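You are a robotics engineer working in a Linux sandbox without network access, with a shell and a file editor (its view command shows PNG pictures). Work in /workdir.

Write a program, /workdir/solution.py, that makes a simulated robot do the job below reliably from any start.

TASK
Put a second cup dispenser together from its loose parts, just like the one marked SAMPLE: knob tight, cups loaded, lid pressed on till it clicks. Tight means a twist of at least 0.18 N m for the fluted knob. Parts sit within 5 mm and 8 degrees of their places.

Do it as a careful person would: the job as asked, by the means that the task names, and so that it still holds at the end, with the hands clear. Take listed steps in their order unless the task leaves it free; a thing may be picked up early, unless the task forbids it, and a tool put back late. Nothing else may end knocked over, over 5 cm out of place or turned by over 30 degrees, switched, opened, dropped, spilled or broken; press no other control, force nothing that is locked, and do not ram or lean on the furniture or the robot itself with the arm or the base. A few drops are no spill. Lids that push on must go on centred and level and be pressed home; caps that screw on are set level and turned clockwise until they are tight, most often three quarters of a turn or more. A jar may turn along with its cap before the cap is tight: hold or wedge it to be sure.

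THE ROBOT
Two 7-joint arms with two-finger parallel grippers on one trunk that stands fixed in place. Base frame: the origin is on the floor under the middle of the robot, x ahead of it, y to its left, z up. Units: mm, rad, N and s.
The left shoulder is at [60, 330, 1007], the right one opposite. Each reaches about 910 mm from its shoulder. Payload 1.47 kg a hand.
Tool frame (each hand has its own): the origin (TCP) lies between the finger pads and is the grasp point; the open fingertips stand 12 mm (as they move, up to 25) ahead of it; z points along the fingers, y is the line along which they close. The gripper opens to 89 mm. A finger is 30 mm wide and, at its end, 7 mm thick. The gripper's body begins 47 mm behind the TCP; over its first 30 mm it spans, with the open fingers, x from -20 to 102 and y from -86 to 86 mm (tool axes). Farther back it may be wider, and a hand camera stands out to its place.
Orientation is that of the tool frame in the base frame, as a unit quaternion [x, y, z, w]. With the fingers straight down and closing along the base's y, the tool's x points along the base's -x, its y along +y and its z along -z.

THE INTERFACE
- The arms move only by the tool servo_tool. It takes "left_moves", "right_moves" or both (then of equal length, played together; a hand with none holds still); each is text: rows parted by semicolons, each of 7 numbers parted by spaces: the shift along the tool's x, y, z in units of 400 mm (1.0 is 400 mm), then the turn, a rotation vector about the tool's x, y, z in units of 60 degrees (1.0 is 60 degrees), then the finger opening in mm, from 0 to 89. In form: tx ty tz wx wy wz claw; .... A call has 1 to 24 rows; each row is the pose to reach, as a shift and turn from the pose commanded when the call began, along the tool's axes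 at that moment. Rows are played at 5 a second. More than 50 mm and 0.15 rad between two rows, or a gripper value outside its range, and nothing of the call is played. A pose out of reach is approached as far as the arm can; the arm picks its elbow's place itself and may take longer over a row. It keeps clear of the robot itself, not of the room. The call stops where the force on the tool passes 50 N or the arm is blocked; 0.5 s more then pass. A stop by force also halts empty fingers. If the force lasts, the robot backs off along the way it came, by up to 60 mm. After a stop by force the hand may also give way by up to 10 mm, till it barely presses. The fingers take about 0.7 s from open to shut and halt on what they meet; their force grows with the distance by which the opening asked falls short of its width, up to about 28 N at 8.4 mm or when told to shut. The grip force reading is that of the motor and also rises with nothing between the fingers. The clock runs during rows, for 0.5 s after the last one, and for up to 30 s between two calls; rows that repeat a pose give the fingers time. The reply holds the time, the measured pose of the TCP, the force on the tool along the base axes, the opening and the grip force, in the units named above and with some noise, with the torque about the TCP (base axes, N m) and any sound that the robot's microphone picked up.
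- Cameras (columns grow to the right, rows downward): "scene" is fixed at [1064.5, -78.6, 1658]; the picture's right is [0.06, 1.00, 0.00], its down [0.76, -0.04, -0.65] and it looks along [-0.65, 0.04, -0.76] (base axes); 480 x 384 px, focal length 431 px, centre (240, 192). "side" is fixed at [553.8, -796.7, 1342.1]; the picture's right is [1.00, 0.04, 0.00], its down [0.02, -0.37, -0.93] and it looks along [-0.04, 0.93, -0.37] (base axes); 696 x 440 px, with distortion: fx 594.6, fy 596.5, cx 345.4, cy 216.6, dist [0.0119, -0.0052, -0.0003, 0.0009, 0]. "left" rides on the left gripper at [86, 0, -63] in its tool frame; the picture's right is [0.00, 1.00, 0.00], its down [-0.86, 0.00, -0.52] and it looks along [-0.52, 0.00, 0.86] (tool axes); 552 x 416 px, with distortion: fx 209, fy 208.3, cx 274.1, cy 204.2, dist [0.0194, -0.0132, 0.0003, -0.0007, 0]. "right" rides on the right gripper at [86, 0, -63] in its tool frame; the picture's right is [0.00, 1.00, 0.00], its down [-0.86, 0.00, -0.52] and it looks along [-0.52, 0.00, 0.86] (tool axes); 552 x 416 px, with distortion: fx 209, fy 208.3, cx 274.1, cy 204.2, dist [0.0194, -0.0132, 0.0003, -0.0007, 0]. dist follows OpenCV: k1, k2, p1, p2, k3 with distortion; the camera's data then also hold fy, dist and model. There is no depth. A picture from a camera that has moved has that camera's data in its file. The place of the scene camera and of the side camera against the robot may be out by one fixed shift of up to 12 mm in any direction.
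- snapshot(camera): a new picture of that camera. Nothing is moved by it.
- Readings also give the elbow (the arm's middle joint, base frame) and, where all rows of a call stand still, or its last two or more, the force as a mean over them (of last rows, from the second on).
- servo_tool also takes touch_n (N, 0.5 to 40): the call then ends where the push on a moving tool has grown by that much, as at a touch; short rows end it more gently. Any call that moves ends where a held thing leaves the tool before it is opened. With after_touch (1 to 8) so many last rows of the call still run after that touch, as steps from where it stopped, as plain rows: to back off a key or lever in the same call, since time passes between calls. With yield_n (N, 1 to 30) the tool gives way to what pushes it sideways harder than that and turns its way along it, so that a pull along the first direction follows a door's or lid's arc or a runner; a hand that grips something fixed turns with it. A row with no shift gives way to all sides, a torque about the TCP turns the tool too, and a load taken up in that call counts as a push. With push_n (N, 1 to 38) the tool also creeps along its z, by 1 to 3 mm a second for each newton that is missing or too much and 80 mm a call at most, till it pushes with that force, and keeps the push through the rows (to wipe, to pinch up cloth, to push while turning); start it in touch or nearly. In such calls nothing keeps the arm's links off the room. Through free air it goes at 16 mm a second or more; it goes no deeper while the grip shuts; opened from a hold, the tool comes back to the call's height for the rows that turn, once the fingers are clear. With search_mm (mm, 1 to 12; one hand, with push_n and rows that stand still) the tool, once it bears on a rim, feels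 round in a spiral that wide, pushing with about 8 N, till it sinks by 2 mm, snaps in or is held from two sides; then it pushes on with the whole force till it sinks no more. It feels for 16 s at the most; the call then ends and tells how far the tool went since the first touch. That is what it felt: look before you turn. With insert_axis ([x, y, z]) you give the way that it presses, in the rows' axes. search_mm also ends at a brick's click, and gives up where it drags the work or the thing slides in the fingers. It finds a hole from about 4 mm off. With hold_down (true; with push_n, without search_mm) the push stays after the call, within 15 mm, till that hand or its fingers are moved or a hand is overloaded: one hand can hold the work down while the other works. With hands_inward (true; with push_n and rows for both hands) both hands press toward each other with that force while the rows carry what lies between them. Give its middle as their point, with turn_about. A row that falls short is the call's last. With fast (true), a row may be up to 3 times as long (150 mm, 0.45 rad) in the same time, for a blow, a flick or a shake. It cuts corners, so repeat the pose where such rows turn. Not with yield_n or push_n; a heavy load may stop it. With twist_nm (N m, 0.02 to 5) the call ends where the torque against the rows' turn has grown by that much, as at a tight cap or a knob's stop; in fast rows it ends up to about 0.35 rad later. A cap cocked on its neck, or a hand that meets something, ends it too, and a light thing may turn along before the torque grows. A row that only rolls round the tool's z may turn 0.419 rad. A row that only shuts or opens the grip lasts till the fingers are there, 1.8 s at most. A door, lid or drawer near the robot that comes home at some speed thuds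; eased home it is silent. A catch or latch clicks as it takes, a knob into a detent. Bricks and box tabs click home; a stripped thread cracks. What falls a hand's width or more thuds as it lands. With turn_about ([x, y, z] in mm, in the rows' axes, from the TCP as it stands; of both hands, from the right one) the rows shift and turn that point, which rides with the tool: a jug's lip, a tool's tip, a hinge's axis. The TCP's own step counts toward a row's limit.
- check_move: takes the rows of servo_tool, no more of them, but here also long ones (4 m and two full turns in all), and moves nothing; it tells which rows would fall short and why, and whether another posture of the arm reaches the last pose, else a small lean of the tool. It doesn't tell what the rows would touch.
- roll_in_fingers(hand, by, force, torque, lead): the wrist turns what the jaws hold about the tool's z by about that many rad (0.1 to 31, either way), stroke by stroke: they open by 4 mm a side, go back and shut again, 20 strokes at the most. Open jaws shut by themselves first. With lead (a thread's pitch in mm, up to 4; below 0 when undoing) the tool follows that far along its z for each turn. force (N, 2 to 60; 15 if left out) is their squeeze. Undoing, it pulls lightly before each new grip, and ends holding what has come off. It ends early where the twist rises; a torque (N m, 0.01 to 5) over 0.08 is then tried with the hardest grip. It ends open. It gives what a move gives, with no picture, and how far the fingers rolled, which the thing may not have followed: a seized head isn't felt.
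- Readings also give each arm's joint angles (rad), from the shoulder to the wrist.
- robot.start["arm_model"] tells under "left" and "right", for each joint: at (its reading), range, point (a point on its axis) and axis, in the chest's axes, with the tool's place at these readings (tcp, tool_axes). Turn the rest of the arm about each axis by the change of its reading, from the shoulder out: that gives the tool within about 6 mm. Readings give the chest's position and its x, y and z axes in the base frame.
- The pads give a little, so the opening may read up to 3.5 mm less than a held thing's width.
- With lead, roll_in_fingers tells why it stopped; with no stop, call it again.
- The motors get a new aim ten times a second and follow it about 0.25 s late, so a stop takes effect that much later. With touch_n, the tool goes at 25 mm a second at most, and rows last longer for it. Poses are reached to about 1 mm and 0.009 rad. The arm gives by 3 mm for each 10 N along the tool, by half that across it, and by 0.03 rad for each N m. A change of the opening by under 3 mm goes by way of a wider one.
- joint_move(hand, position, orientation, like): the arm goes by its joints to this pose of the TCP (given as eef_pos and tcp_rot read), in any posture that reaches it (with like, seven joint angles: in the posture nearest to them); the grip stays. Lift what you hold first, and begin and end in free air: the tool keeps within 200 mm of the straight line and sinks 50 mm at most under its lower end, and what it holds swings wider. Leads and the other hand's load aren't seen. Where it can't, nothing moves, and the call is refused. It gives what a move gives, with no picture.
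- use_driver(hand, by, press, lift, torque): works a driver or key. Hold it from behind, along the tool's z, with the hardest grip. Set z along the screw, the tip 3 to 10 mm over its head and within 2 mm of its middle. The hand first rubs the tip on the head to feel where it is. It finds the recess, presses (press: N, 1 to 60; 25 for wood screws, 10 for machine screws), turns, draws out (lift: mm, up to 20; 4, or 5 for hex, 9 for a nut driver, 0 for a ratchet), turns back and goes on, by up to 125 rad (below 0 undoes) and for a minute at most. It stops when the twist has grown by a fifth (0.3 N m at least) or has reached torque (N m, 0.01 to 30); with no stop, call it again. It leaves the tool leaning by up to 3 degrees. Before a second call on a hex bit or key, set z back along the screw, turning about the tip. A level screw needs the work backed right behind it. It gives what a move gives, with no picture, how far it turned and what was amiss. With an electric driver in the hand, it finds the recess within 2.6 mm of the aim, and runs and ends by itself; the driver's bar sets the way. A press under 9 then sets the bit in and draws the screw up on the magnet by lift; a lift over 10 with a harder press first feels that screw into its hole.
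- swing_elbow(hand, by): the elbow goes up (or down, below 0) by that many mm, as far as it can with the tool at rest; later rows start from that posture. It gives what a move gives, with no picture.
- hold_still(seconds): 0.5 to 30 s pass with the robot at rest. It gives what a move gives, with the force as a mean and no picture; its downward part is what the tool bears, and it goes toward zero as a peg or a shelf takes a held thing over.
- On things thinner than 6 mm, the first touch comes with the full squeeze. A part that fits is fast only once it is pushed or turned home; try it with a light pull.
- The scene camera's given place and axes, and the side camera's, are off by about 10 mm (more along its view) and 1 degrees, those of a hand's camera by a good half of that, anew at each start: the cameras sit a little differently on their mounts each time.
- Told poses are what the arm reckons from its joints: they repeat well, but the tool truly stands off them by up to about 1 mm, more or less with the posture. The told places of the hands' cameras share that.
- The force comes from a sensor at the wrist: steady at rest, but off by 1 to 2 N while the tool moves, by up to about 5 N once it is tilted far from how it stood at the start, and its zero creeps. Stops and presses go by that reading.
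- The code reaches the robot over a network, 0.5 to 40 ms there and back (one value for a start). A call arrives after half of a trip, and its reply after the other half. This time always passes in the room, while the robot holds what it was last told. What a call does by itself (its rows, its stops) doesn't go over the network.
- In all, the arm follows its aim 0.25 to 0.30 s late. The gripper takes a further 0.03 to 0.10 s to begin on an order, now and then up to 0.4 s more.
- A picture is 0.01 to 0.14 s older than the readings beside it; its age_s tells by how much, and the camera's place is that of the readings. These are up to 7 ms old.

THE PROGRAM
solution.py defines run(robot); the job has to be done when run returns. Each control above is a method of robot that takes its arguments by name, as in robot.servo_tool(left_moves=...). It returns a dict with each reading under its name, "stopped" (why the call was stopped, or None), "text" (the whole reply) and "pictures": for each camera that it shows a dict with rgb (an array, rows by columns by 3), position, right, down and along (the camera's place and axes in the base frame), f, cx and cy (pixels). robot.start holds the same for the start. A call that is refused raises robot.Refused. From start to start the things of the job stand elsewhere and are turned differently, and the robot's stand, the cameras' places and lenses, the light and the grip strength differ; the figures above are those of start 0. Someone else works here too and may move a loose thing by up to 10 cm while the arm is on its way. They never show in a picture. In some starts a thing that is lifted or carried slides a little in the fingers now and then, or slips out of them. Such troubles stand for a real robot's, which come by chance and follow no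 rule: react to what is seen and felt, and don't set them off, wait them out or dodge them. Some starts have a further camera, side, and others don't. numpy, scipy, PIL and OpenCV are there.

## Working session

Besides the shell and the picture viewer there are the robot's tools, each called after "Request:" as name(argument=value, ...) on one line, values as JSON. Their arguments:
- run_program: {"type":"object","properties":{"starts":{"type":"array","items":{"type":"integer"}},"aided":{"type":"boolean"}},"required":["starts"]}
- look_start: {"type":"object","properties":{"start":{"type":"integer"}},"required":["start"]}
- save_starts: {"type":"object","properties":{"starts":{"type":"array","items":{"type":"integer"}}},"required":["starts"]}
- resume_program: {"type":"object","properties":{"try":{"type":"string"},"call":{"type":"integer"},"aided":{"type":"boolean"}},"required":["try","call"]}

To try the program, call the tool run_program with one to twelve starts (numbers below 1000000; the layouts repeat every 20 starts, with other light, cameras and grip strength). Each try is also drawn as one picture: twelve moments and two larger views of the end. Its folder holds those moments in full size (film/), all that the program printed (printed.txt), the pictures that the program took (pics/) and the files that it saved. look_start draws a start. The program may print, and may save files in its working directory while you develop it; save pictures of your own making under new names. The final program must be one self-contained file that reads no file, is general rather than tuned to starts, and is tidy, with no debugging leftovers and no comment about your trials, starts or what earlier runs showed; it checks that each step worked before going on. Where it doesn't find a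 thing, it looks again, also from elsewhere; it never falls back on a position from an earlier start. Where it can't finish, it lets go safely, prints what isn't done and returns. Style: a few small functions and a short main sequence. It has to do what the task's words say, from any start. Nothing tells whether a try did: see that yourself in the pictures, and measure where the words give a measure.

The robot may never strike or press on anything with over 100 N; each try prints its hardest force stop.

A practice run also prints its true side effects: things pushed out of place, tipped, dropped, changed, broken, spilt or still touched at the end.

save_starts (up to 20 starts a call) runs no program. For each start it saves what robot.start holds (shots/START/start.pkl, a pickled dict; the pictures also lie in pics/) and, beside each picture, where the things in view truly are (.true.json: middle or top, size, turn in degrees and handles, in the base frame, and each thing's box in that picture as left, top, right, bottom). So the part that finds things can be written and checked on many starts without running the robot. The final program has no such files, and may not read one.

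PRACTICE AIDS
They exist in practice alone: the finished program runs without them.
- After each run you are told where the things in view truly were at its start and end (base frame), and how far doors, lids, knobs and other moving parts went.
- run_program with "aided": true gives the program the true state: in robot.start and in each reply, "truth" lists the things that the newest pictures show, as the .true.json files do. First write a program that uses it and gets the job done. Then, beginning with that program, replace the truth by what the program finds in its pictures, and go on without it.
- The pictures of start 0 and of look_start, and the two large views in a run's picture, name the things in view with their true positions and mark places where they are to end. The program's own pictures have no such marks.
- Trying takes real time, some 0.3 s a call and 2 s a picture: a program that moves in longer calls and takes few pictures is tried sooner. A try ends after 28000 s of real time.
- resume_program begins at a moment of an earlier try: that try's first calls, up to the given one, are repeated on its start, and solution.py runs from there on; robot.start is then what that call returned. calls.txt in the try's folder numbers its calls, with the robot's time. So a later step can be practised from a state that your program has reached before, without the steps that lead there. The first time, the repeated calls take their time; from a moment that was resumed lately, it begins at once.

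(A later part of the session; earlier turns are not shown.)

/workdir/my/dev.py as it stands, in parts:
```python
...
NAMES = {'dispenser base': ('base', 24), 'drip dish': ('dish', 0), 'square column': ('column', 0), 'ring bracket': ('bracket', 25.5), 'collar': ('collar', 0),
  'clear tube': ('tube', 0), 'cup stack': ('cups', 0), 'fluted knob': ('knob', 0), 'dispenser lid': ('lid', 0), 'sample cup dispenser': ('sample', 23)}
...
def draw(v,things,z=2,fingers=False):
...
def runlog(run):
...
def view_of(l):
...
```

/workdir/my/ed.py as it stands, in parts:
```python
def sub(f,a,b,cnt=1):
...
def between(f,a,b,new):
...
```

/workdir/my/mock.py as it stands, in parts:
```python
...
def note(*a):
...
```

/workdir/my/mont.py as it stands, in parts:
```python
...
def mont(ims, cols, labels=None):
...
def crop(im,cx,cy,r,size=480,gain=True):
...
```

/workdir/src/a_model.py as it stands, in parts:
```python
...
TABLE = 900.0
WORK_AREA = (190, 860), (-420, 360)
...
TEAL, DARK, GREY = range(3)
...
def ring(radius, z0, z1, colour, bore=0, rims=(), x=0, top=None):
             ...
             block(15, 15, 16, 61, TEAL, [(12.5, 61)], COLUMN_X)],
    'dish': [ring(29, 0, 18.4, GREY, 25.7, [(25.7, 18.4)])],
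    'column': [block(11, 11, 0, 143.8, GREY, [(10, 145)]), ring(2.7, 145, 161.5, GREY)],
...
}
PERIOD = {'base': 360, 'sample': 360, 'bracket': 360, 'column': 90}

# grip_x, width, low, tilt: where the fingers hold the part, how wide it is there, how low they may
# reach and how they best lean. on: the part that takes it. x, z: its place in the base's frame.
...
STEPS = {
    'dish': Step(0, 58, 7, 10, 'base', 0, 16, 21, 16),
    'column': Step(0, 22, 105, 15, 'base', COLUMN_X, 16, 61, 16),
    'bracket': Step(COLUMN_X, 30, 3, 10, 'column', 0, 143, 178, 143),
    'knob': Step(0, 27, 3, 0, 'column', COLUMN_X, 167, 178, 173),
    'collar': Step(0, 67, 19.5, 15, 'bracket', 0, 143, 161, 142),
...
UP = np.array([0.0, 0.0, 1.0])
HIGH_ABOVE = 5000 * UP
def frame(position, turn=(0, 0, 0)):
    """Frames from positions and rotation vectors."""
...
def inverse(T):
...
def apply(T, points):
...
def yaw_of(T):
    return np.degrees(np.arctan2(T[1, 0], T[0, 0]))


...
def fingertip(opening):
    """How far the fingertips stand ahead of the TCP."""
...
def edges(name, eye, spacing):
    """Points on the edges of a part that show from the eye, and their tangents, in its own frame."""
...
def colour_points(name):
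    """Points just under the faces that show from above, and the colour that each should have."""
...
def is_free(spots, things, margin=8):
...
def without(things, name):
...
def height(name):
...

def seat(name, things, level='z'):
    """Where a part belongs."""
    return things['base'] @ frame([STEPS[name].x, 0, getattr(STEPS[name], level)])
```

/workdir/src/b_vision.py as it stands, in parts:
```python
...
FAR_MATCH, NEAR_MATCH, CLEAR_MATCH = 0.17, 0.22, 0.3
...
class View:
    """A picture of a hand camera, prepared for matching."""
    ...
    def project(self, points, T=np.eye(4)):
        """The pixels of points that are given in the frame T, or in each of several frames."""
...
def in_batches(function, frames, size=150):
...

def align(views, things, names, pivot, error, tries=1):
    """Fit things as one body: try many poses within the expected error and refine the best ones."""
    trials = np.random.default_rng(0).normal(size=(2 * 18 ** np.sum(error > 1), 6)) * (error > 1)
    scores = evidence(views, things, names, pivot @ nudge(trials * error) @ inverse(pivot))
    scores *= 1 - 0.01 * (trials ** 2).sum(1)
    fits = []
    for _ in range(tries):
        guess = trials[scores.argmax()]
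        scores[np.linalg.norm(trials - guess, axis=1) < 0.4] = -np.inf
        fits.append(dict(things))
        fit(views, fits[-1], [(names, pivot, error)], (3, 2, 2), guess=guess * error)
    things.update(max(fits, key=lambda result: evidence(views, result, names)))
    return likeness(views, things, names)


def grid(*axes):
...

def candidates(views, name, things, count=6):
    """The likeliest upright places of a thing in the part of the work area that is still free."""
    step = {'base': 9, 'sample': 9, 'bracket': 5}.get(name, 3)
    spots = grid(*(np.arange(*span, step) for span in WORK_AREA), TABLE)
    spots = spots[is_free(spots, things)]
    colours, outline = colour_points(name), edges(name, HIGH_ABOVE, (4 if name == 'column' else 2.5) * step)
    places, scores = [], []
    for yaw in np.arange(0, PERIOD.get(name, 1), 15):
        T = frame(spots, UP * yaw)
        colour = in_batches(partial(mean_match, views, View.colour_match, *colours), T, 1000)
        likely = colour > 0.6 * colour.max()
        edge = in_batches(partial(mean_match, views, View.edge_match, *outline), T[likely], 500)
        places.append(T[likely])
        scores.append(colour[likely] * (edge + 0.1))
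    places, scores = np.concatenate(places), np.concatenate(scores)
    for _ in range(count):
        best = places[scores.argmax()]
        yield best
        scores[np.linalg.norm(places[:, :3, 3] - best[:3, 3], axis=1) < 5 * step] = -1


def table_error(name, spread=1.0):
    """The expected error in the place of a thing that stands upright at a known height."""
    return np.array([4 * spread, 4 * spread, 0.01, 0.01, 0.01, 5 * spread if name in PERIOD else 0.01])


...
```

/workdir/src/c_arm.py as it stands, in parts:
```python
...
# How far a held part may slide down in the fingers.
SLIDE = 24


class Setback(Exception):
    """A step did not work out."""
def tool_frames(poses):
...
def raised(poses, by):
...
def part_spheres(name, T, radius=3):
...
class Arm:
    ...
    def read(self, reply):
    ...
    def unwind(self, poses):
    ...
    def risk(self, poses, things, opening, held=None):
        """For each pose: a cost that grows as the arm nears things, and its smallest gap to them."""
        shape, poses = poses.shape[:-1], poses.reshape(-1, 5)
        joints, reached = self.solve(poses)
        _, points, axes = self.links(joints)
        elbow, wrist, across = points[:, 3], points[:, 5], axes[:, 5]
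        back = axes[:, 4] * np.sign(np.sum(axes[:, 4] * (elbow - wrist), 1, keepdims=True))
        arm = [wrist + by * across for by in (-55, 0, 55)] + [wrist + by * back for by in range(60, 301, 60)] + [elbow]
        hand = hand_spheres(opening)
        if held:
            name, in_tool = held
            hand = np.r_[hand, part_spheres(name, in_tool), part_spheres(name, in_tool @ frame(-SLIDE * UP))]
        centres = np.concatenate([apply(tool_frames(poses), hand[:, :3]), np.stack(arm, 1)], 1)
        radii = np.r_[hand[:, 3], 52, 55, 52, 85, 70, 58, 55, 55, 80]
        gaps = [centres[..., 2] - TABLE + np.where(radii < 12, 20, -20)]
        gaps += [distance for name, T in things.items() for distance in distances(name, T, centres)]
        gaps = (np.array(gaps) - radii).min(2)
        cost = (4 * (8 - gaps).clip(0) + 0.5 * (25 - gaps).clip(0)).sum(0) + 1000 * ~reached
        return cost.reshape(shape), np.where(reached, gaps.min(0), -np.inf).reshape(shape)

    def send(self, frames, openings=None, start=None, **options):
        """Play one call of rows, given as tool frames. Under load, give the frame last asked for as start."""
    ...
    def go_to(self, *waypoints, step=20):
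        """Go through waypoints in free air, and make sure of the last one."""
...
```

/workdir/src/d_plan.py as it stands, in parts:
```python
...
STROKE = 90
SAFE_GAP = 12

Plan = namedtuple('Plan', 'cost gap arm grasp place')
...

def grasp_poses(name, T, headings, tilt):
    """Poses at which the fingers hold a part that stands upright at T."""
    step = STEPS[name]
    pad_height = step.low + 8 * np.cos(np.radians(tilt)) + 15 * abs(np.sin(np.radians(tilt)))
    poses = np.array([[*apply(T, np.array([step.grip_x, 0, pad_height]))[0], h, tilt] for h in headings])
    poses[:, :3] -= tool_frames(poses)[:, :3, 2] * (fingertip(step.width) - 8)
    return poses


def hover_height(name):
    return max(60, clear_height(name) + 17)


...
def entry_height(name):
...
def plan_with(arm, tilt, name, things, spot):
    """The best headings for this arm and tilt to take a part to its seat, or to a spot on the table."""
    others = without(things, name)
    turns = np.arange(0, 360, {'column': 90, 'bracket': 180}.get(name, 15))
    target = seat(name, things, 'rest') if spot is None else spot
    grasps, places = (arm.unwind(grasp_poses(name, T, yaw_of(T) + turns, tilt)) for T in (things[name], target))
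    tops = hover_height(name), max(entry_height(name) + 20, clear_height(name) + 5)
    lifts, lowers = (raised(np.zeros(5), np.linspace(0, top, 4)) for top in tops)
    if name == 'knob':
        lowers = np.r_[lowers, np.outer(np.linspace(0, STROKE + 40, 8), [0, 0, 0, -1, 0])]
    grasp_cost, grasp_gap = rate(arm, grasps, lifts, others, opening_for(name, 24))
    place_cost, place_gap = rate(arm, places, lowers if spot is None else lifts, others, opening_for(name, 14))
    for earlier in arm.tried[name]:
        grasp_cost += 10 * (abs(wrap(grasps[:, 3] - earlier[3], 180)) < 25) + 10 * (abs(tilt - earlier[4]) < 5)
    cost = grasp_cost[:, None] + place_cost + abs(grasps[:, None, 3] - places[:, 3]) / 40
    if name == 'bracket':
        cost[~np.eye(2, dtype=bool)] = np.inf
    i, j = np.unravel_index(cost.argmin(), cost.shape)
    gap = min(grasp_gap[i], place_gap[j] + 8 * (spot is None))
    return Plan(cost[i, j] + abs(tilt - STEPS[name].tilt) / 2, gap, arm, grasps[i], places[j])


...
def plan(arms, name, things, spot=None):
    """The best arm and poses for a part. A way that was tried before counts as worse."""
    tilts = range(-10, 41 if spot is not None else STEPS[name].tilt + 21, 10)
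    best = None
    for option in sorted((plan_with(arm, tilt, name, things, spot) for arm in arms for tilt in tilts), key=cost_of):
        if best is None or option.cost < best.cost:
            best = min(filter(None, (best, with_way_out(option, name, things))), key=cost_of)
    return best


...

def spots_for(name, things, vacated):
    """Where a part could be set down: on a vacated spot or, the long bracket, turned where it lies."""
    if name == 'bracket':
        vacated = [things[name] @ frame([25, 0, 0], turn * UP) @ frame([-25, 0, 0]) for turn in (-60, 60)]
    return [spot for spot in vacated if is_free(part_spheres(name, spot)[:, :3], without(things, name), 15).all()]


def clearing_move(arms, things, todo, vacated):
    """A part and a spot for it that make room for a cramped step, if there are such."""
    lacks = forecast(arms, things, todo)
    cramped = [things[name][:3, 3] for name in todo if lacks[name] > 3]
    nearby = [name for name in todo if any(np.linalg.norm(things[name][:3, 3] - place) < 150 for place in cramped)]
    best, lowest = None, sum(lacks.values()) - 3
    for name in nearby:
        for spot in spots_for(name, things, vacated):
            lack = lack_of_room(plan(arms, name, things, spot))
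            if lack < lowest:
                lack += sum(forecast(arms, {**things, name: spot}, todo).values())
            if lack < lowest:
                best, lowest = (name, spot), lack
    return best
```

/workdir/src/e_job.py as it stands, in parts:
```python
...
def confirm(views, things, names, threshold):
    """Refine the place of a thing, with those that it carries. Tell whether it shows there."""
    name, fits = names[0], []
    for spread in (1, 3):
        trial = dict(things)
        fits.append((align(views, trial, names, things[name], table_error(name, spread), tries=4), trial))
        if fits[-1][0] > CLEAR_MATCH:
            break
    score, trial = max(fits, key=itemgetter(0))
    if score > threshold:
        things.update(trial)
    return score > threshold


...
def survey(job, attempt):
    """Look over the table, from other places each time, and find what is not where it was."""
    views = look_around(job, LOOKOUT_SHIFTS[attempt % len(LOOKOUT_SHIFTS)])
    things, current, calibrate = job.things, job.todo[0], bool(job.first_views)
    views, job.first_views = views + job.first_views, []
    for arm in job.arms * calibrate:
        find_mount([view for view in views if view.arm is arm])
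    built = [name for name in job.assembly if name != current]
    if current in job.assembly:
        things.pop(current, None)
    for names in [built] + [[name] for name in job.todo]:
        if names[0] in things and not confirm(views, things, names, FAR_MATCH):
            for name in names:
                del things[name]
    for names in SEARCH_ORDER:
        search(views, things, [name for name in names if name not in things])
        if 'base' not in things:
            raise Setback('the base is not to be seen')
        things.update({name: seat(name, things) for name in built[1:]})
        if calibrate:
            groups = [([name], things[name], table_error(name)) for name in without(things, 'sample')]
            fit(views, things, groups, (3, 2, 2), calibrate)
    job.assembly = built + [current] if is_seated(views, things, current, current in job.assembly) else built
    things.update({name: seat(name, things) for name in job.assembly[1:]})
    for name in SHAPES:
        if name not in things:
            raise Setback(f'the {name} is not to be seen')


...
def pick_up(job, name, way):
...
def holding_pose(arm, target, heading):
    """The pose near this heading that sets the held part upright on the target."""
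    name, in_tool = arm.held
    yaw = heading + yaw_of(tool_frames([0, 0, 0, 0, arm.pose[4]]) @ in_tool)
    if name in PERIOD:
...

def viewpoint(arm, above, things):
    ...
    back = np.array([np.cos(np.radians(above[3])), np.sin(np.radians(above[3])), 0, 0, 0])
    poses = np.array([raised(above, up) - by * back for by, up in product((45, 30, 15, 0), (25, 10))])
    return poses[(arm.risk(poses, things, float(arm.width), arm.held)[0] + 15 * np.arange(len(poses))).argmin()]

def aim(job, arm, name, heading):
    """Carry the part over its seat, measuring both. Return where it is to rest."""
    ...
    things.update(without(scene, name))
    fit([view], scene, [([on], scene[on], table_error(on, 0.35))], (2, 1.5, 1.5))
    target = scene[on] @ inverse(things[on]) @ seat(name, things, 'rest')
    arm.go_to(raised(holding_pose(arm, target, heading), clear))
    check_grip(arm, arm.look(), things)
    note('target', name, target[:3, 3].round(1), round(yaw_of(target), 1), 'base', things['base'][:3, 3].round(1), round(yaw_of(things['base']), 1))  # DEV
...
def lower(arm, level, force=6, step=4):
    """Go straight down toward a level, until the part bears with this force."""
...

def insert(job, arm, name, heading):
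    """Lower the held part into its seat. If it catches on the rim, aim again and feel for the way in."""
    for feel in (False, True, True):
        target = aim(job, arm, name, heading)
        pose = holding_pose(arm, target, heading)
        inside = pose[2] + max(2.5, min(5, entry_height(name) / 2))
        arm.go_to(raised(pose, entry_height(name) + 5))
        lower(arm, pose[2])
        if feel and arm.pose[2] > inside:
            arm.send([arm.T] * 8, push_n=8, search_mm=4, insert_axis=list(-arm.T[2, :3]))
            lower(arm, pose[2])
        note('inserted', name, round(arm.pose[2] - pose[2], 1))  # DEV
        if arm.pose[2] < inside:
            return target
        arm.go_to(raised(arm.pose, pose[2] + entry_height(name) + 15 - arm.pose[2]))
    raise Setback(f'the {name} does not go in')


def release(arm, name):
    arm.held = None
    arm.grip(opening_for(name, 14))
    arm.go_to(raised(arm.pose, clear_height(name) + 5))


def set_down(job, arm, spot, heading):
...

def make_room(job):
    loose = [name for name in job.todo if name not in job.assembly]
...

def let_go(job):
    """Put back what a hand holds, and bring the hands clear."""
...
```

View /workdir/my/a.png

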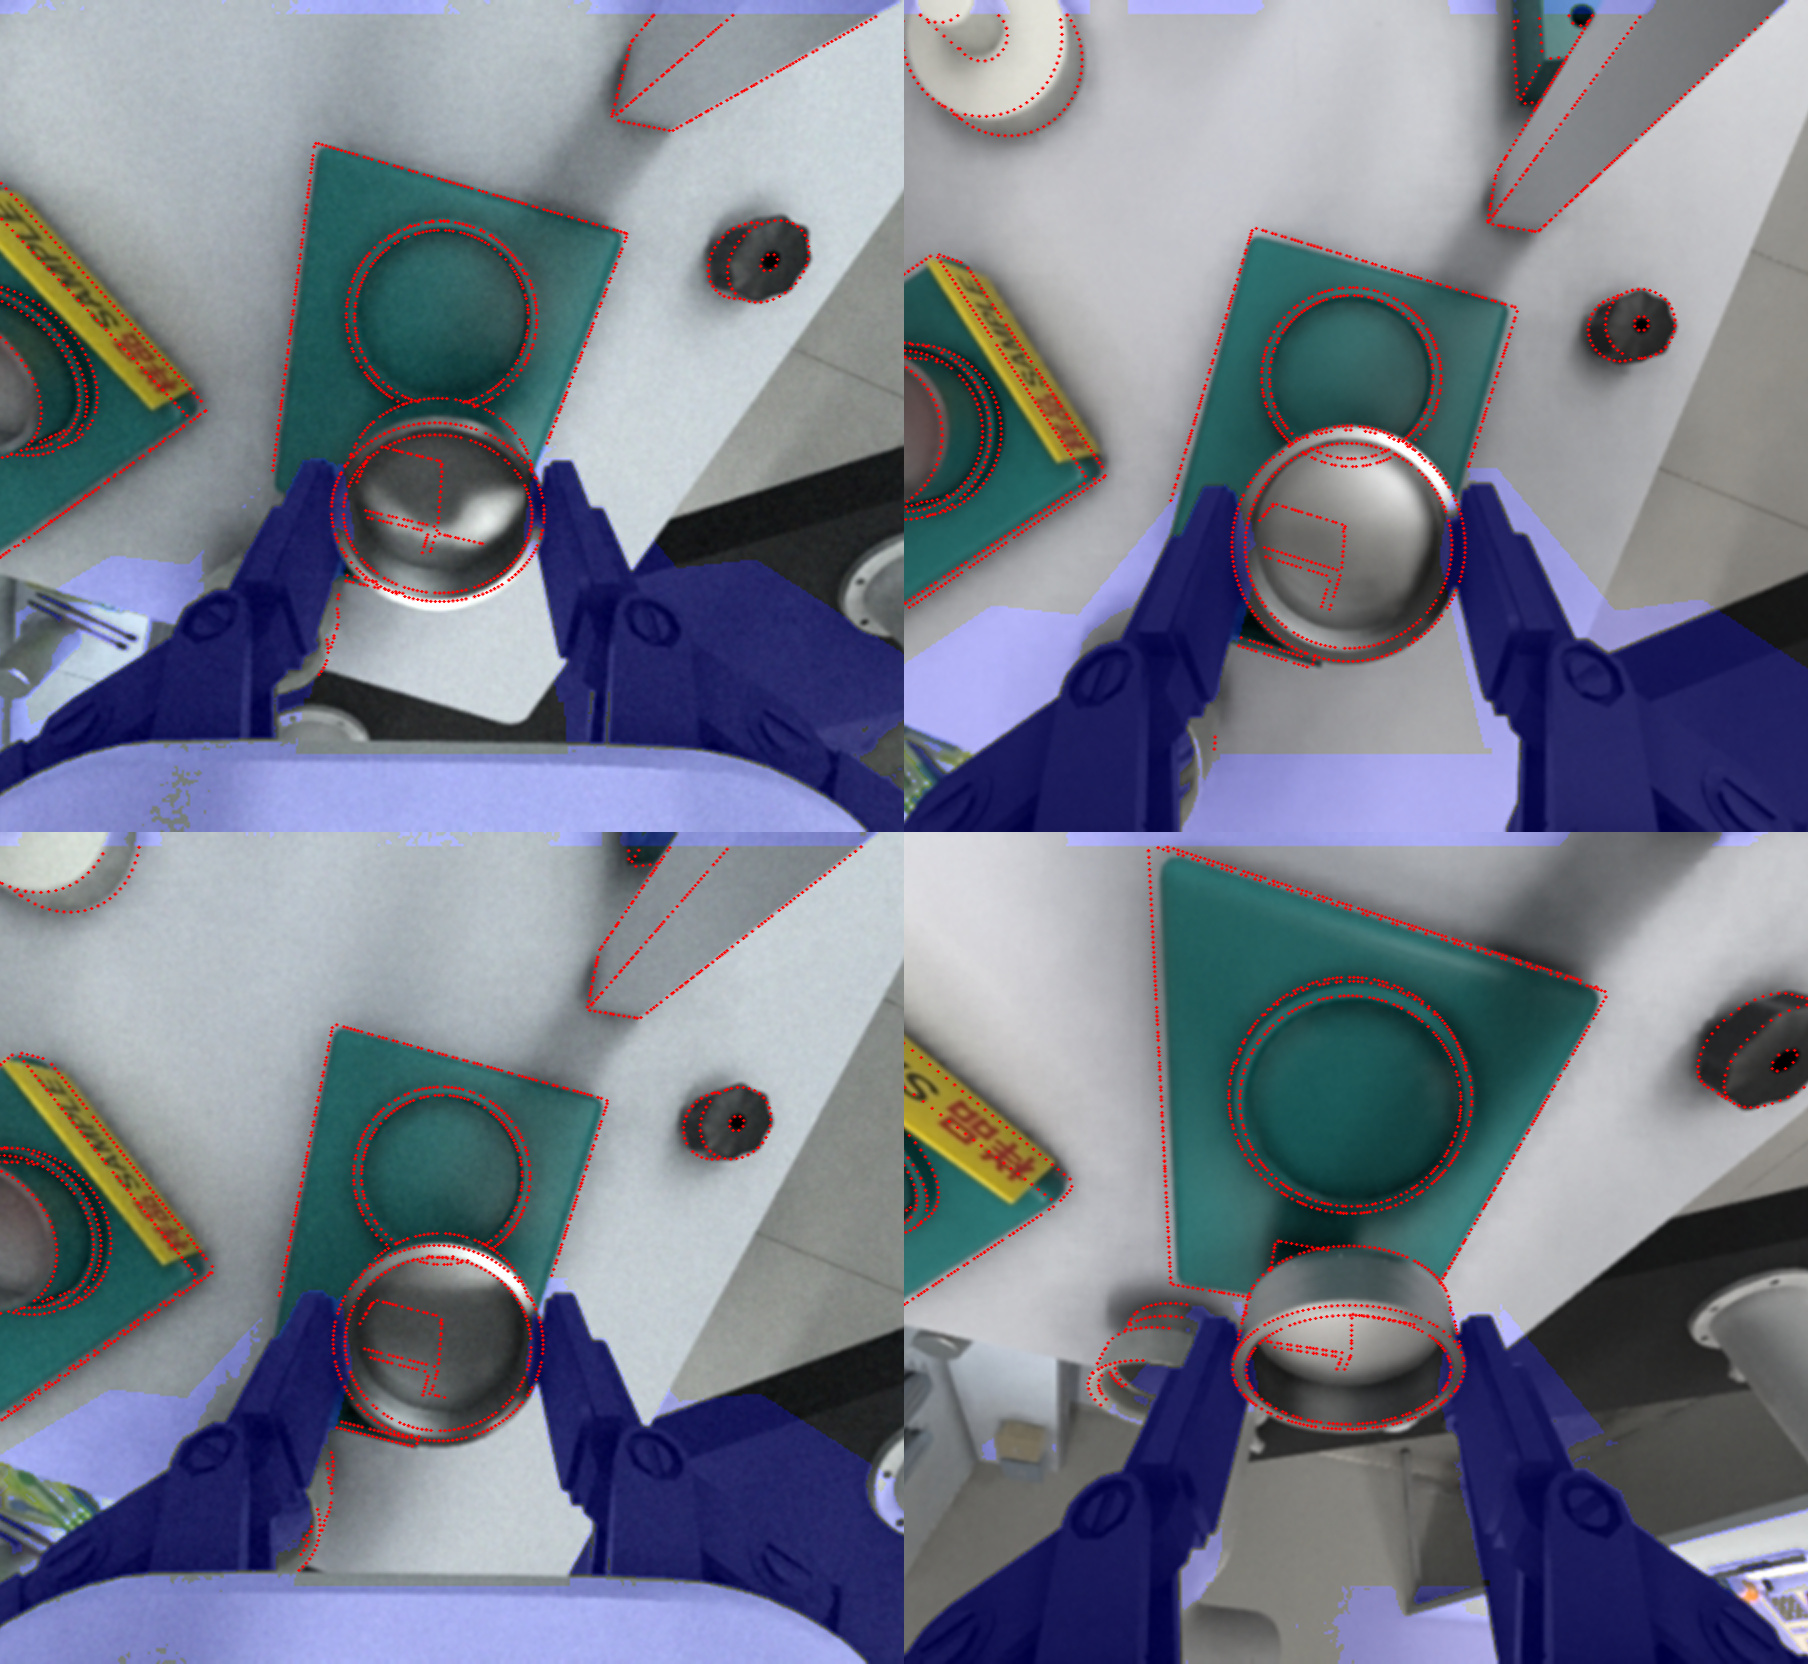

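```bash
cd /workdir && cp -r src my/src_before_lying && cat my/ed.py && cat my/mock.py && cat my/t25.py && cat my/env.py | head -30
```

```text
def sub(f,a,b,cnt=1):
    s=open(f).read(); assert s.count(a)>=1,(f,a); open(f,'w').write(s.replace(a,b,cnt))
def between(f,a,b,new):
    s=open(f).read(); i=s.index(a); j=s.index(b,i) if b else len(s); open(f,'w').write(s[:i]+new+s[j:])
A,B,C,D,E,Z=['/workdir/src/'+n+'.py' for n in('a_model','b_vision','c_arm','d_plan','e_job','z_dev')]
exec(open('my/dev.py').read())
import collections
VERB='-v' in sys.argv
def note(*a):
    if VERB: print(*a)
class Mock:
    class Refused(Exception): pass
    def __init__(s,i):
        s.start=FR(i).start; s.st={k:v for k,v in s.start.items() if k.startswith(('left','right'))}; s.calls=0; s.rows=0; s.turn=0; s.bad=[]; s.gap=collections.defaultdict(lambda:99)
    def servo_tool(s,**k):
        side='left' if 'left_moves' in k else 'right'; arm=[a for a in J.arms if a.side==side][0]
        rows=np.array([r.split() for r in k[side+'_moves'].split(';')],float); assert len(rows)<=24
        Ts=arm.T@nudge(rows[:,:6]*[400,400,400,60,60,60]); prev=arm.T; stopped=None; heard=''
        for T in Ts:
            o=offset(inverse(prev)@T); f=3 if k.get('fast') else 1; prev=T
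            if np.linalg.norm(o[:3])>50*f or np.radians(np.linalg.norm(o[3:]))>.15*f: s.bad.append(('row',o.round(1)))
        poses=arm.unwind([pose_of(T) for T in Ts]); ok=arm.solve(poses)[1]
        if not ok.all(): s.bad.append(('reach',J.todo[:1],poses[~ok][0].round()))
        if not k.keys()&{'touch_n','twist_nm','fast'} and len(rows)>3:
            free=poses[np.linalg.norm(poses[:,:2]-poses[-1,:2],axis=1)>3]; free=free[np.linalg.norm(free[:,:2]-arm.pose[:2],axis=1)>3]
            if len(free):
                g=arm.risk(free,J.things,arm.opening if not arm.held else float(arm.width),arm.held)[1].min(); key=(J.todo[:1] or ['end'])[0]; s.gap[key]=min(s.gap[key],round(g))
        T=Ts[-1]
        if 'touch_n' in k and arm.held: T=frame(UP*2*k['touch_n'])@T; stopped='touch'
        elif k.get('touch_n',0)>10: T=arm.T; heard='snap'; stopped='touch'
        if 'twist_nm' in k:
            s.turn+=1
            if s.turn>=24: T=Ts[10]; stopped='twist'
        w=rows[-1,6] or STEPS[J.now].width
        tq=s.st[side+'_ft_torque'][2]+.03*(s.turn>=24 and len(rows)==3)
        s.st.update({side+'_eef_pos':T[:3,3],side+'_tcp_rot':Rotation.from_matrix(T[:3,:3]).as_quat(),side+'_grip_width':w,side+'_ft_torque':[0,0,tq]})
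        s.calls+=1; s.rows+=len(rows)
        return dict(s.st,stopped=stopped,heard=heard)
Arm.look=lambda s: type('V',(),dict(tool=s.T))()
def survey(job,attempt):
    look_around(job,np.zeros(5))
    if not job.things: job.things.update(layout(I))
confirm=lambda *a:True
likeness=lambda *a:1
fit=lambda *a:0
def check_grip(arm,view,things): return {**things,arm.held[0]:arm.T@arm.held[1]}
_i=Job.__init__
def ini(s,r):
    global J; _i(s,r); J=s
Job.__init__=ini
_t=take_hold
def take_hold(job,names,way):
    job.now=names[-1]; LINE.append(f'{names[-1][:3]} {way.arm.side[0]}{way.grasp[4]:.0f} g{way.gap:.0f}'); _t(job,names,way)
for I in [int(a) for a in sys.argv[1:] if a!='-v']:
    R=Mock(I); LINE=[]; t0=time.process_time(); run(R)
    print(I,' | '.join(LINE),'\n   gaps',dict(R.gap),'calls',R.calls,'rows',R.rows,'cpu',int(time.process_time()-t0),R.bad,flush=True)
# replay logged re-surveys through the real survey(): run call nassembly
exec(open('my/dev.py').read())
a=sys.argv[1:]
for run,call,k in zip(a[::3],a[1::3],a[2::3]):
    L=list(runlog(run).values()); i=[j for j,l in enumerate(L) if l['call']==int(call)][0]
    V=[view_of(l) for l in L[i:i+4]]; tr={}
    for l in L[i:i+4]: tr.update(true_things(l['truth']))
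    job=type('J',(),{})(); job.things=dict(L[i]['things']); job.todo=list(L[i]['todo']); job.assembly=['base']+list(STEPS)[:int(k)]; job.first_views=[]; job.arms=[]
    look_around=lambda j,s:V; t0=time.process_time()
    try: survey(job,1)
    except Setback as e: print('setback',e)
    print(run,job.assembly,' '.join(f"{n}:{(T-tr[n])[:3,3].round(1)}"+(f"{wrap(yaw_of(T)-yaw_of(tr[n]),PERIOD[n]):.1f}" if n in PERIOD else '') for n,T in job.things.items() if n in tr),int(time.process_time()-t0))
import sys; sys.path.insert(0,'my')
from mont import *
from lib0 import *
def proj(p,P):
    Q=(np.atleast_2d(P)-p['position'])@np.c_[p['right'],p['down'],p['along']]
    return np.c_[p['f']*Q[:,0]/Q[:,2]+p['cx'],p.get('fy',p['f'])*Q[:,1]/Q[:,2]+p['cy']],Q[:,2]
c=[]
for i in range(20):
    d=pickle.load(open(f'shots/{i}/start.pkl','rb'))
    for cam in('scene','side'):
        for s in('left','right'):
            p=d['pictures'][cam]; t=np.array(d[s+'_eef_pos']); u,z=proj(p,[t,t+UP*200])
            h,w=p['rgb'].shape[:2]
            if (u[:,0]>40).all() and (u[:,0]<w-40).all() and (u[:,1]>0).all(): c.append((z[0]/p['f'],i,cam,s))
c.sort(); print(c[:20])
ims=[]
for _,i,cam,s in c[:6]:
    d=pickle.load(open(f'shots/{i}/start.pkl','rb')); p=d['pictures'][cam]; t=np.array(d[s+'_eef_pos']); R=Rot.from_quat(d[s+'_tcp_rot']).as_matrix()
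    im=cv2.resize(p['rgb'][:,:,::-1],None,fx=3,fy=3,interpolation=cv2.INTER_CUBIC)
    for z in(0,-50,-100,-150,-200,-250):
        for a,b,col in(([-50,0,z],[100,0,z],(0,0,255)),([0,-86,z],[0,86,z],(0,255,0))):
            u=(proj(p,np.array([a,b])@R.T+t)[0]*3).astype(int); cv2.line(im,tuple(u[0]),tuple(u[1]),col,1)
    u,z=proj(p,t+UP*130); ims.append(crop(im,*(u[0]*3),3*220*p['f']/z[0],600))
cv2.imwrite('my/a.png',mont(ims,3))
```

```bash
cd /workdir && cat > my/e8.py <<'EOF'
exec(open('my/ed.py').read())
# --- model
sub(A,"'dish': [ring(29, 0, 18.4, GREY, 25.7, [(25.7, 18.4)])],","'dish': [ring(29, 0, 18.4, GREY, 25.7, [(25.7, 18.4)]), ring(29, 0, 1.2, GREY)],")
sub(A,"""    return np.degrees(np.arctan2(T[1, 0], T[0, 0]))
""","""    return np.degrees(np.arctan2(-T[0, 1], T[1, 1]))
""")
sub(A,'''def seat(name, things, level='z'):''','''def lying(name):
    """The frame of a tall part that has fallen over, with its middle over the origin and its top along x."""
    return frame([-height(name) / 2, 0, STEPS[name].width / 2], [0, 90, 0])


def has_fallen(T):
    return T[2, 2] < 0.5


def footing(name, T):
    """The upright frame on which a thing stands or lies."""
    return T @ inverse(lying(name)) if has_fallen(T) else T


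def seat(name, things, level='z'):''')
sub(A,"""'column': 90}
""","""'column': 90}
TALL = 'column', 'tube', 'cups'
""")
# --- vision
between(B,'def candidates(','def table_error','''def candidates(views, name, things, fallen, count=6):
    """The likeliest places of a thing, upright or fallen, in the part of the work area that is still free."""
    stance = lying(name) if fallen else np.eye(4)
    step = 5 if fallen else {'base': 9, 'sample': 9, 'bracket': 5}.get(name, 3)
    spots = grid(*(np.arange(*span, step) for span in WORK_AREA), TABLE)
    spots = spots[is_free(spots, things)]
    colours = colour_points(name)
    outline = edges(name, HIGH_ABOVE @ stance[:3, :3], (4 if name == 'column' else 2.5) * step)
    places, scores = [], []
    for yaw in np.arange(0, 360, 9) if fallen else np.arange(0, PERIOD.get(name, 1), 15):
        T = frame(spots, UP * yaw) @ stance
        colour = in_batches(partial(mean_match, views, View.colour_match, *colours), T, 1000)
        likely = colour > 0.6 * colour.max()
        edge = in_batches(partial(mean_match, views, View.edge_match, *outline), T[likely], 500)
        score = colour[likely] * (edge + 0.1)
        best = score.argsort()[-1000:]
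        places.append(T[likely][best])
        scores.append(score[best])
    places, scores = np.concatenate(places), np.concatenate(scores)
    for _ in range(count):
        best = places[scores.argmax()]
        yield best
        scores[np.linalg.norm(places[:, :3, 3] - best[:3, 3], axis=1) < 5 * step] = -1


''')
between(B,'def table_error',None,'''def leeway(name, T, spread=1.0):
    """The pivot of a thing that rests at a known height, and the expected error about it."""
    turn = 5 * spread if name in PERIOD or has_fallen(T) else 0.01
    return footing(name, T), np.array([4 * spread, 4 * spread, 0.01, 0.01, 0.01, turn])


def sightings(views, name, things, fallen):
    for T in candidates(views, name, things, fallen):
        trial = {**things, name: T}
        yield align(views, trial, [name], *leeway(name, T)), name, trial[name]


def search(views, things, names):
    """Add those of the named things that the pictures show on the table, the surest first."""
    finds = []
    for name in names:
        upright = list(sightings(views, name, things, False))
        finds += upright
        if name in TALL and max(map(itemgetter(0), upright)) < CLEAR_MATCH:
            finds += sightings(views, name, things, True)
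    for score, name, T in sorted(finds, key=itemgetter(0), reverse=True):
        if score > FAR_MATCH and name not in things and is_free(footing(name, T)[:3, 3], things):
            things[name] = T
''')
# --- arm
sub(C,"cost = (4 * (8 - gaps).clip(0) + 0.5 * (25 - gaps).clip(0)).sum(0) + 1000 * ~reached",
 "cost = sum(rise * (gap - gaps).clip(0) for gap, rise in GAP_COSTS).sum(0) + 1000 * ~reached")
sub(C,"""SLIDE = 24
""","""SLIDE = 24
# The cost of each mm by which the arm comes nearer to a thing than these gaps.
GAP_COSTS = (25, 0.5), (8, 4), (1, 30)
""")
# --- plan
between(D,'def grasp_poses','def hover_height','''def grasp_poses(name, T, headings, tilt):
    """Poses at which the fingers hold a part that stands or lies at T."""
    step = STEPS[name]
    reach = 8 * np.cos(np.radians(tilt)) + 15 * abs(np.sin(np.radians(tilt)))
    x, y, z = apply(T, np.array([step.grip_x, 0, step.low + reach]))[0]
    poses = np.array([[x, y, max(z, TABLE + 3 + reach), heading, tilt] for heading in headings])
    poses[:, :3] -= tool_frames(poses)[:, :3, 2] * (fingertip(step.width) - 8)
    return poses


''')
sub(D,"""    grasps, places = (arm.unwind(grasp_poses(name, T, yaw_of(T) + turns, tilt)) for T in (things[name], target))
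""","""    T, grasp_turns, place_tilt = things[name], turns, tilt
    if has_fallen(T):
        grasp_turns, place_tilt = np.array([180 * (tilt > 0)]), tilt - 90 * np.sign(tilt)
    grasps = arm.unwind(grasp_poses(name, T, yaw_of(T) + grasp_turns, tilt))
    places = arm.unwind(grasp_poses(name, target, yaw_of(target) + turns, place_tilt))
""")
sub(D,"""    tilts = range(-10, 41 if spot is not None else STEPS[name].tilt + 21, 10)
""","""    tilts = range(-10, 41 if spot is not None else STEPS[name].tilt + 21, 10)
    if has_fallen(things[name]):
        tilts = -30, -20, -10, 50, 60
""")
between(D,'def spots_for','def clearing_move','''def spots_for(name, things, vacated):
    """Where a part could be set down: on a vacated spot, or near its own if it is long or has fallen."""
    own = footing(name, things[name])
    if name == 'bracket':
        vacated = [own @ frame([25, 0, 0], turn * UP) @ frame([-25, 0, 0]) for turn in (-60, 60)]
    if has_fallen(things[name]):
        vacated = vacated + [own @ frame([along, 0, 0], turn * UP) for along in (0, -40, 40) for turn in (0, 45)]
    return [spot for spot in vacated if is_free(part_spheres(name, spot)[:, :3], without(things, name), 15).all()]


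def righting_move(arms, things, name, vacated):
    """The best spot on which to stand a fallen part up."""
    spots = spots_for(name, things, vacated)
    costs = [plan(arms, name, things, spot).cost + plan(arms, name, {**things, name: spot}).cost for spot in spots]
    if not spots or min(costs) > HOPELESS:
        raise Setback(f'the {name} has fallen where it cannot be stood up')
    return spots[np.argmin(costs)]


''')
sub(D,"SAFE_GAP = 12\n","SAFE_GAP, HOPELESS = 12, 400\n")
# --- job
sub(E,"align(views, trial, names, things[name], table_error(name, spread), tries=4)","align(views, trial, names, *leeway(name, things[name], spread), tries=4)")
sub(E,"groups = [([name], things[name], table_error(name)) for name in without(things, 'sample')]","groups = [([name], *leeway(name, T)) for name, T in without(things, 'sample').items()]")
sub(E,"[([on], scene[on], table_error(on, 0.35))]","[([on], *leeway(on, scene[on], 0.35))]")
sub(E,"yaw = heading + yaw_of(tool_frames([0, 0, 0, 0, arm.pose[4]]) @ in_tool)","yaw = heading + yaw_of(tool_frames(np.zeros(5)) @ in_tool)")
between(E,"    poses = np.array([raised(above, up)","def aim(",'''    by, up = grid((45, 30, 15, 0), (10, 25, 45, 65)).T
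    poses = raised(above, up) - np.outer(by, back)
    return poses[(arm.risk(poses, things, float(arm.width), arm.held)[0] - 2 * by + 0.75 * abs(up - 25)).argmin()]


''')
sub(E,"""    arm.go_to(raised(holding_pose(arm, target, heading), clear))
    check_grip""","""    above = raised(holding_pose(arm, target, heading), clear)
    arm.go_to(raised(above, max(0, arm.pose[2] - above[2])), above)
    check_grip""")
between(E,'def insert(','def release(','''def insert(job, arm, name, heading):
    """Lower the held part into its seat, easing it on if it sticks. If it fails, aim again and feel for the way."""
    for feel in (False, False, True, True):
        target = aim(job, arm, name, heading)
        pose, entry = holding_pose(arm, target, heading), entry_height(name)
        inside = pose[2] + np.clip(entry / 2, 2.5, 5)
        arm.go_to(raised(pose, entry + 5))
        lower(arm, pose[2])
        for force in (11, 16):
            if inside < arm.pose[2] < pose[2] + entry - 1.5:
                note('stuck', name, round(arm.pose[2] - pose[2], 1))  # DEV
                lower(arm, pose[2], force, step=3)
        if feel and arm.pose[2] > inside:
            arm.send([arm.T] * 8, push_n=8, search_mm=4, insert_axis=list(-arm.T[2, :3]))
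            lower(arm, pose[2])
        note('inserted', name, round(arm.pose[2] - pose[2], 1))  # DEV
        if arm.pose[2] < inside:
            return target
        arm.go_to(raised(arm.pose, pose[2] + entry + 35 - arm.pose[2]))
    raise Setback(f'the {name} does not go in')


''')
between(E,'def make_room(','def let_go(','''def relocate(job, name, spot):
    way = plan(job.arms, name, job.things, spot)
    pick_up(job, name, way)
    job.origin = spot, way.place[3]
    set_down(job, way.arm, *job.origin)
    way.arm.tried[name].pop()


def make_room(job):
    """Stand up what has fallen over, and move a part that would cramp a later step."""
    loose = [name for name in job.todo if name not in job.assembly]
    for name in loose:
        if has_fallen(job.things[name]):
            relocate(job, name, righting_move(job.arms, job.things, name, job.vacated))
    move = clearing_move(job.arms, job.things, loose, job.vacated)
    if move:
        relocate(job, *move)


''')
sub(Z,"def align(views, things, names, pivot, error, tries=1):","def align(views, things, names, pivot, error, tries=1):")
EOF
python my/e8.py && grep -n table_error src/*.py my/mock.py; export OMP_NUM_THREADS=1 OPENBLAS_NUM_THREADS=1
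cat > my/t28.py <<'EOF'
# lying search on logged surveys: run call name
exec(open('my/dev.py').read())
a=sys.argv[1:]; IM=[]
for run,call,name in zip(a[::3],a[1::3],a[2::3]):
    L=list(runlog(run).values()); i=[j for j,l in enumerate(L) if l['call']>=int(call)][0]
    V=[view_of(l) for l in L[i:i+4]]; tr={}
    for l in L[i:i+4]: tr.update({t['name']:t for t in l['truth']})
    th=without(L[i+4]['things'] if i+4<len(L) else L[i]['things'],name)
    print([t for t in tr.values() if NAMES.get(t['name'],[0])[0]==name])
    for fallen in (False,True):
        t0=time.process_time(); S=list(sightings(V,name,th,fallen))
        print(fallen,int(time.process_time()-t0),'s',[(round(s,2),footing(name,T)[:2,3].round(1),round(yaw_of(T),1)) for s,_,T in S])
    T=max(S,key=itemgetter(0))[2]
    for v in V:
        im=draw(v,{**th,name:T},3); u=v.project(np.array([[0,0,height(name)/2]]),T)[0]*3
        IM.append(crop(im,*u,160,450))
cv2.imwrite('my/a.png',mont(IM,4))
EOF
python my/t28.py 018_start70 264 tube 018_start70 276 tube
```

```text
[{'name': 'clear tube', 'centre': [702.0, 90.0, 930.0], 'size': [58.0, 58.0, 75.0], 'yaw': -40.0, 'tilt': 90, 'foot_top_z': [889.0, 970.0]}]
False 1 s [(np.float64(0.03), array([695.9,  88.2]), np.float64(-0.0)), (np.float64(0.02), array([492.3, 111.9]), np.float64(0.0)), (np.float64(0.02), array([533. , 106.3]), np.float64(-0.0)), (np.float64(0.01), array([538.1,  70. ]), np.float64(-0.0)), (np.float64(0.01), array([477. , 107.6]), np.float64(0.0)), (np.float64(-0.02), array([446.1, 157.7]), np.float64(0.0))]
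True 4 s [(np.float64(0.01), array([428.9, 154.9]), np.float64(8.2)), (np.float64(0.03), array([424.8, 185.2]), np.float64(9.3)), (np.float64(0.35), array([702.1,  89.8]), np.float64(50.8)), (np.float64(0.03), array([435. ,  34.7]), np.float64(-45.3)), (np.float64(0.07), array([535.6, 108.9]), np.float64(98.0)), (np.float64(0.02), array([438.8, 143.5]), np.float64(26.6))]
[{'name': 'clear tube', 'centre': [702.0, 90.0, 930.0], 'size': [58.0, 58.0, 75.0], 'yaw': -40.0, 'tilt': 90, 'foot_top_z': [889.0, 970.0]}]
False 1 s [(np.float64(0.02), array([480.9,  95.6]), np.float64(0.0)), (np.float64(-0.02), array([539.1,  86.5]), np.float64(-0.0)), (np.float64(-0.0), array([520.9,  89.2]), np.float64(-0.0)), (np.float64(0.01), array([491.2,  77.1]), np.float64(-0.0)), (np.float64(0.02), array([536.4, 104.2]), np.float64(0.0)), (np.float64(-0.03), array([552.9, -46.5]), np.float64(-0.0))]
True 3 s [(np.float64(0.0), array([426.4, 159.6]), np.float64(9.0)), (np.float64(0.05), array([424. , 190.3]), np.float64(10.2)), (np.float64(0.0), array([416.1, 214.8]), np.float64(8.5)), (np.float64(0.34), array([702.4,  89.3]), np.float64(51.5)), (np.float64(0.03), array([427.4, 140.1]), np.float64(17.1)), (np.float64(0.11), array([549.6,  76.2]), np.float64(-135.5))]
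```

```bash
cd /workdir && grep -n "has_fallen\|leeway\|table_error" src/*.py | head -30; ls runs | tail -3
```

```text
src/a_model.py:222:def has_fallen(T):
src/a_model.py:228:    return T @ inverse(lying(name)) if has_fallen(T) else T
src/b_vision.py:245:def leeway(name, T, spread=1.0):
src/b_vision.py:247:    turn = 5 * spread if name in PERIOD or has_fallen(T) else 0.01
src/b_vision.py:254:        yield align(views, trial, [name], *leeway(name, T)), name, trial[name]
src/d_plan.py:51:    if has_fallen(T):
src/d_plan.py:81:    if has_fallen(things[name]):
src/d_plan.py:108:    if has_fallen(things[name]):
src/e_job.py:51:        fits.append((align(views, trial, names, *leeway(name, things[name], spread), tries=4), trial))
src/e_job.py:86:            groups = [([name], *leeway(name, T)) for name, T in without(things, 'sample').items()]
src/e_job.py:168:    fit([view], scene, [([on], *leeway(on, scene[on], 0.35))], (2, 1.5, 1.5))
src/e_job.py:314:        if has_fallen(job.things[name]):
018_start73
018_start74
018_start75
```

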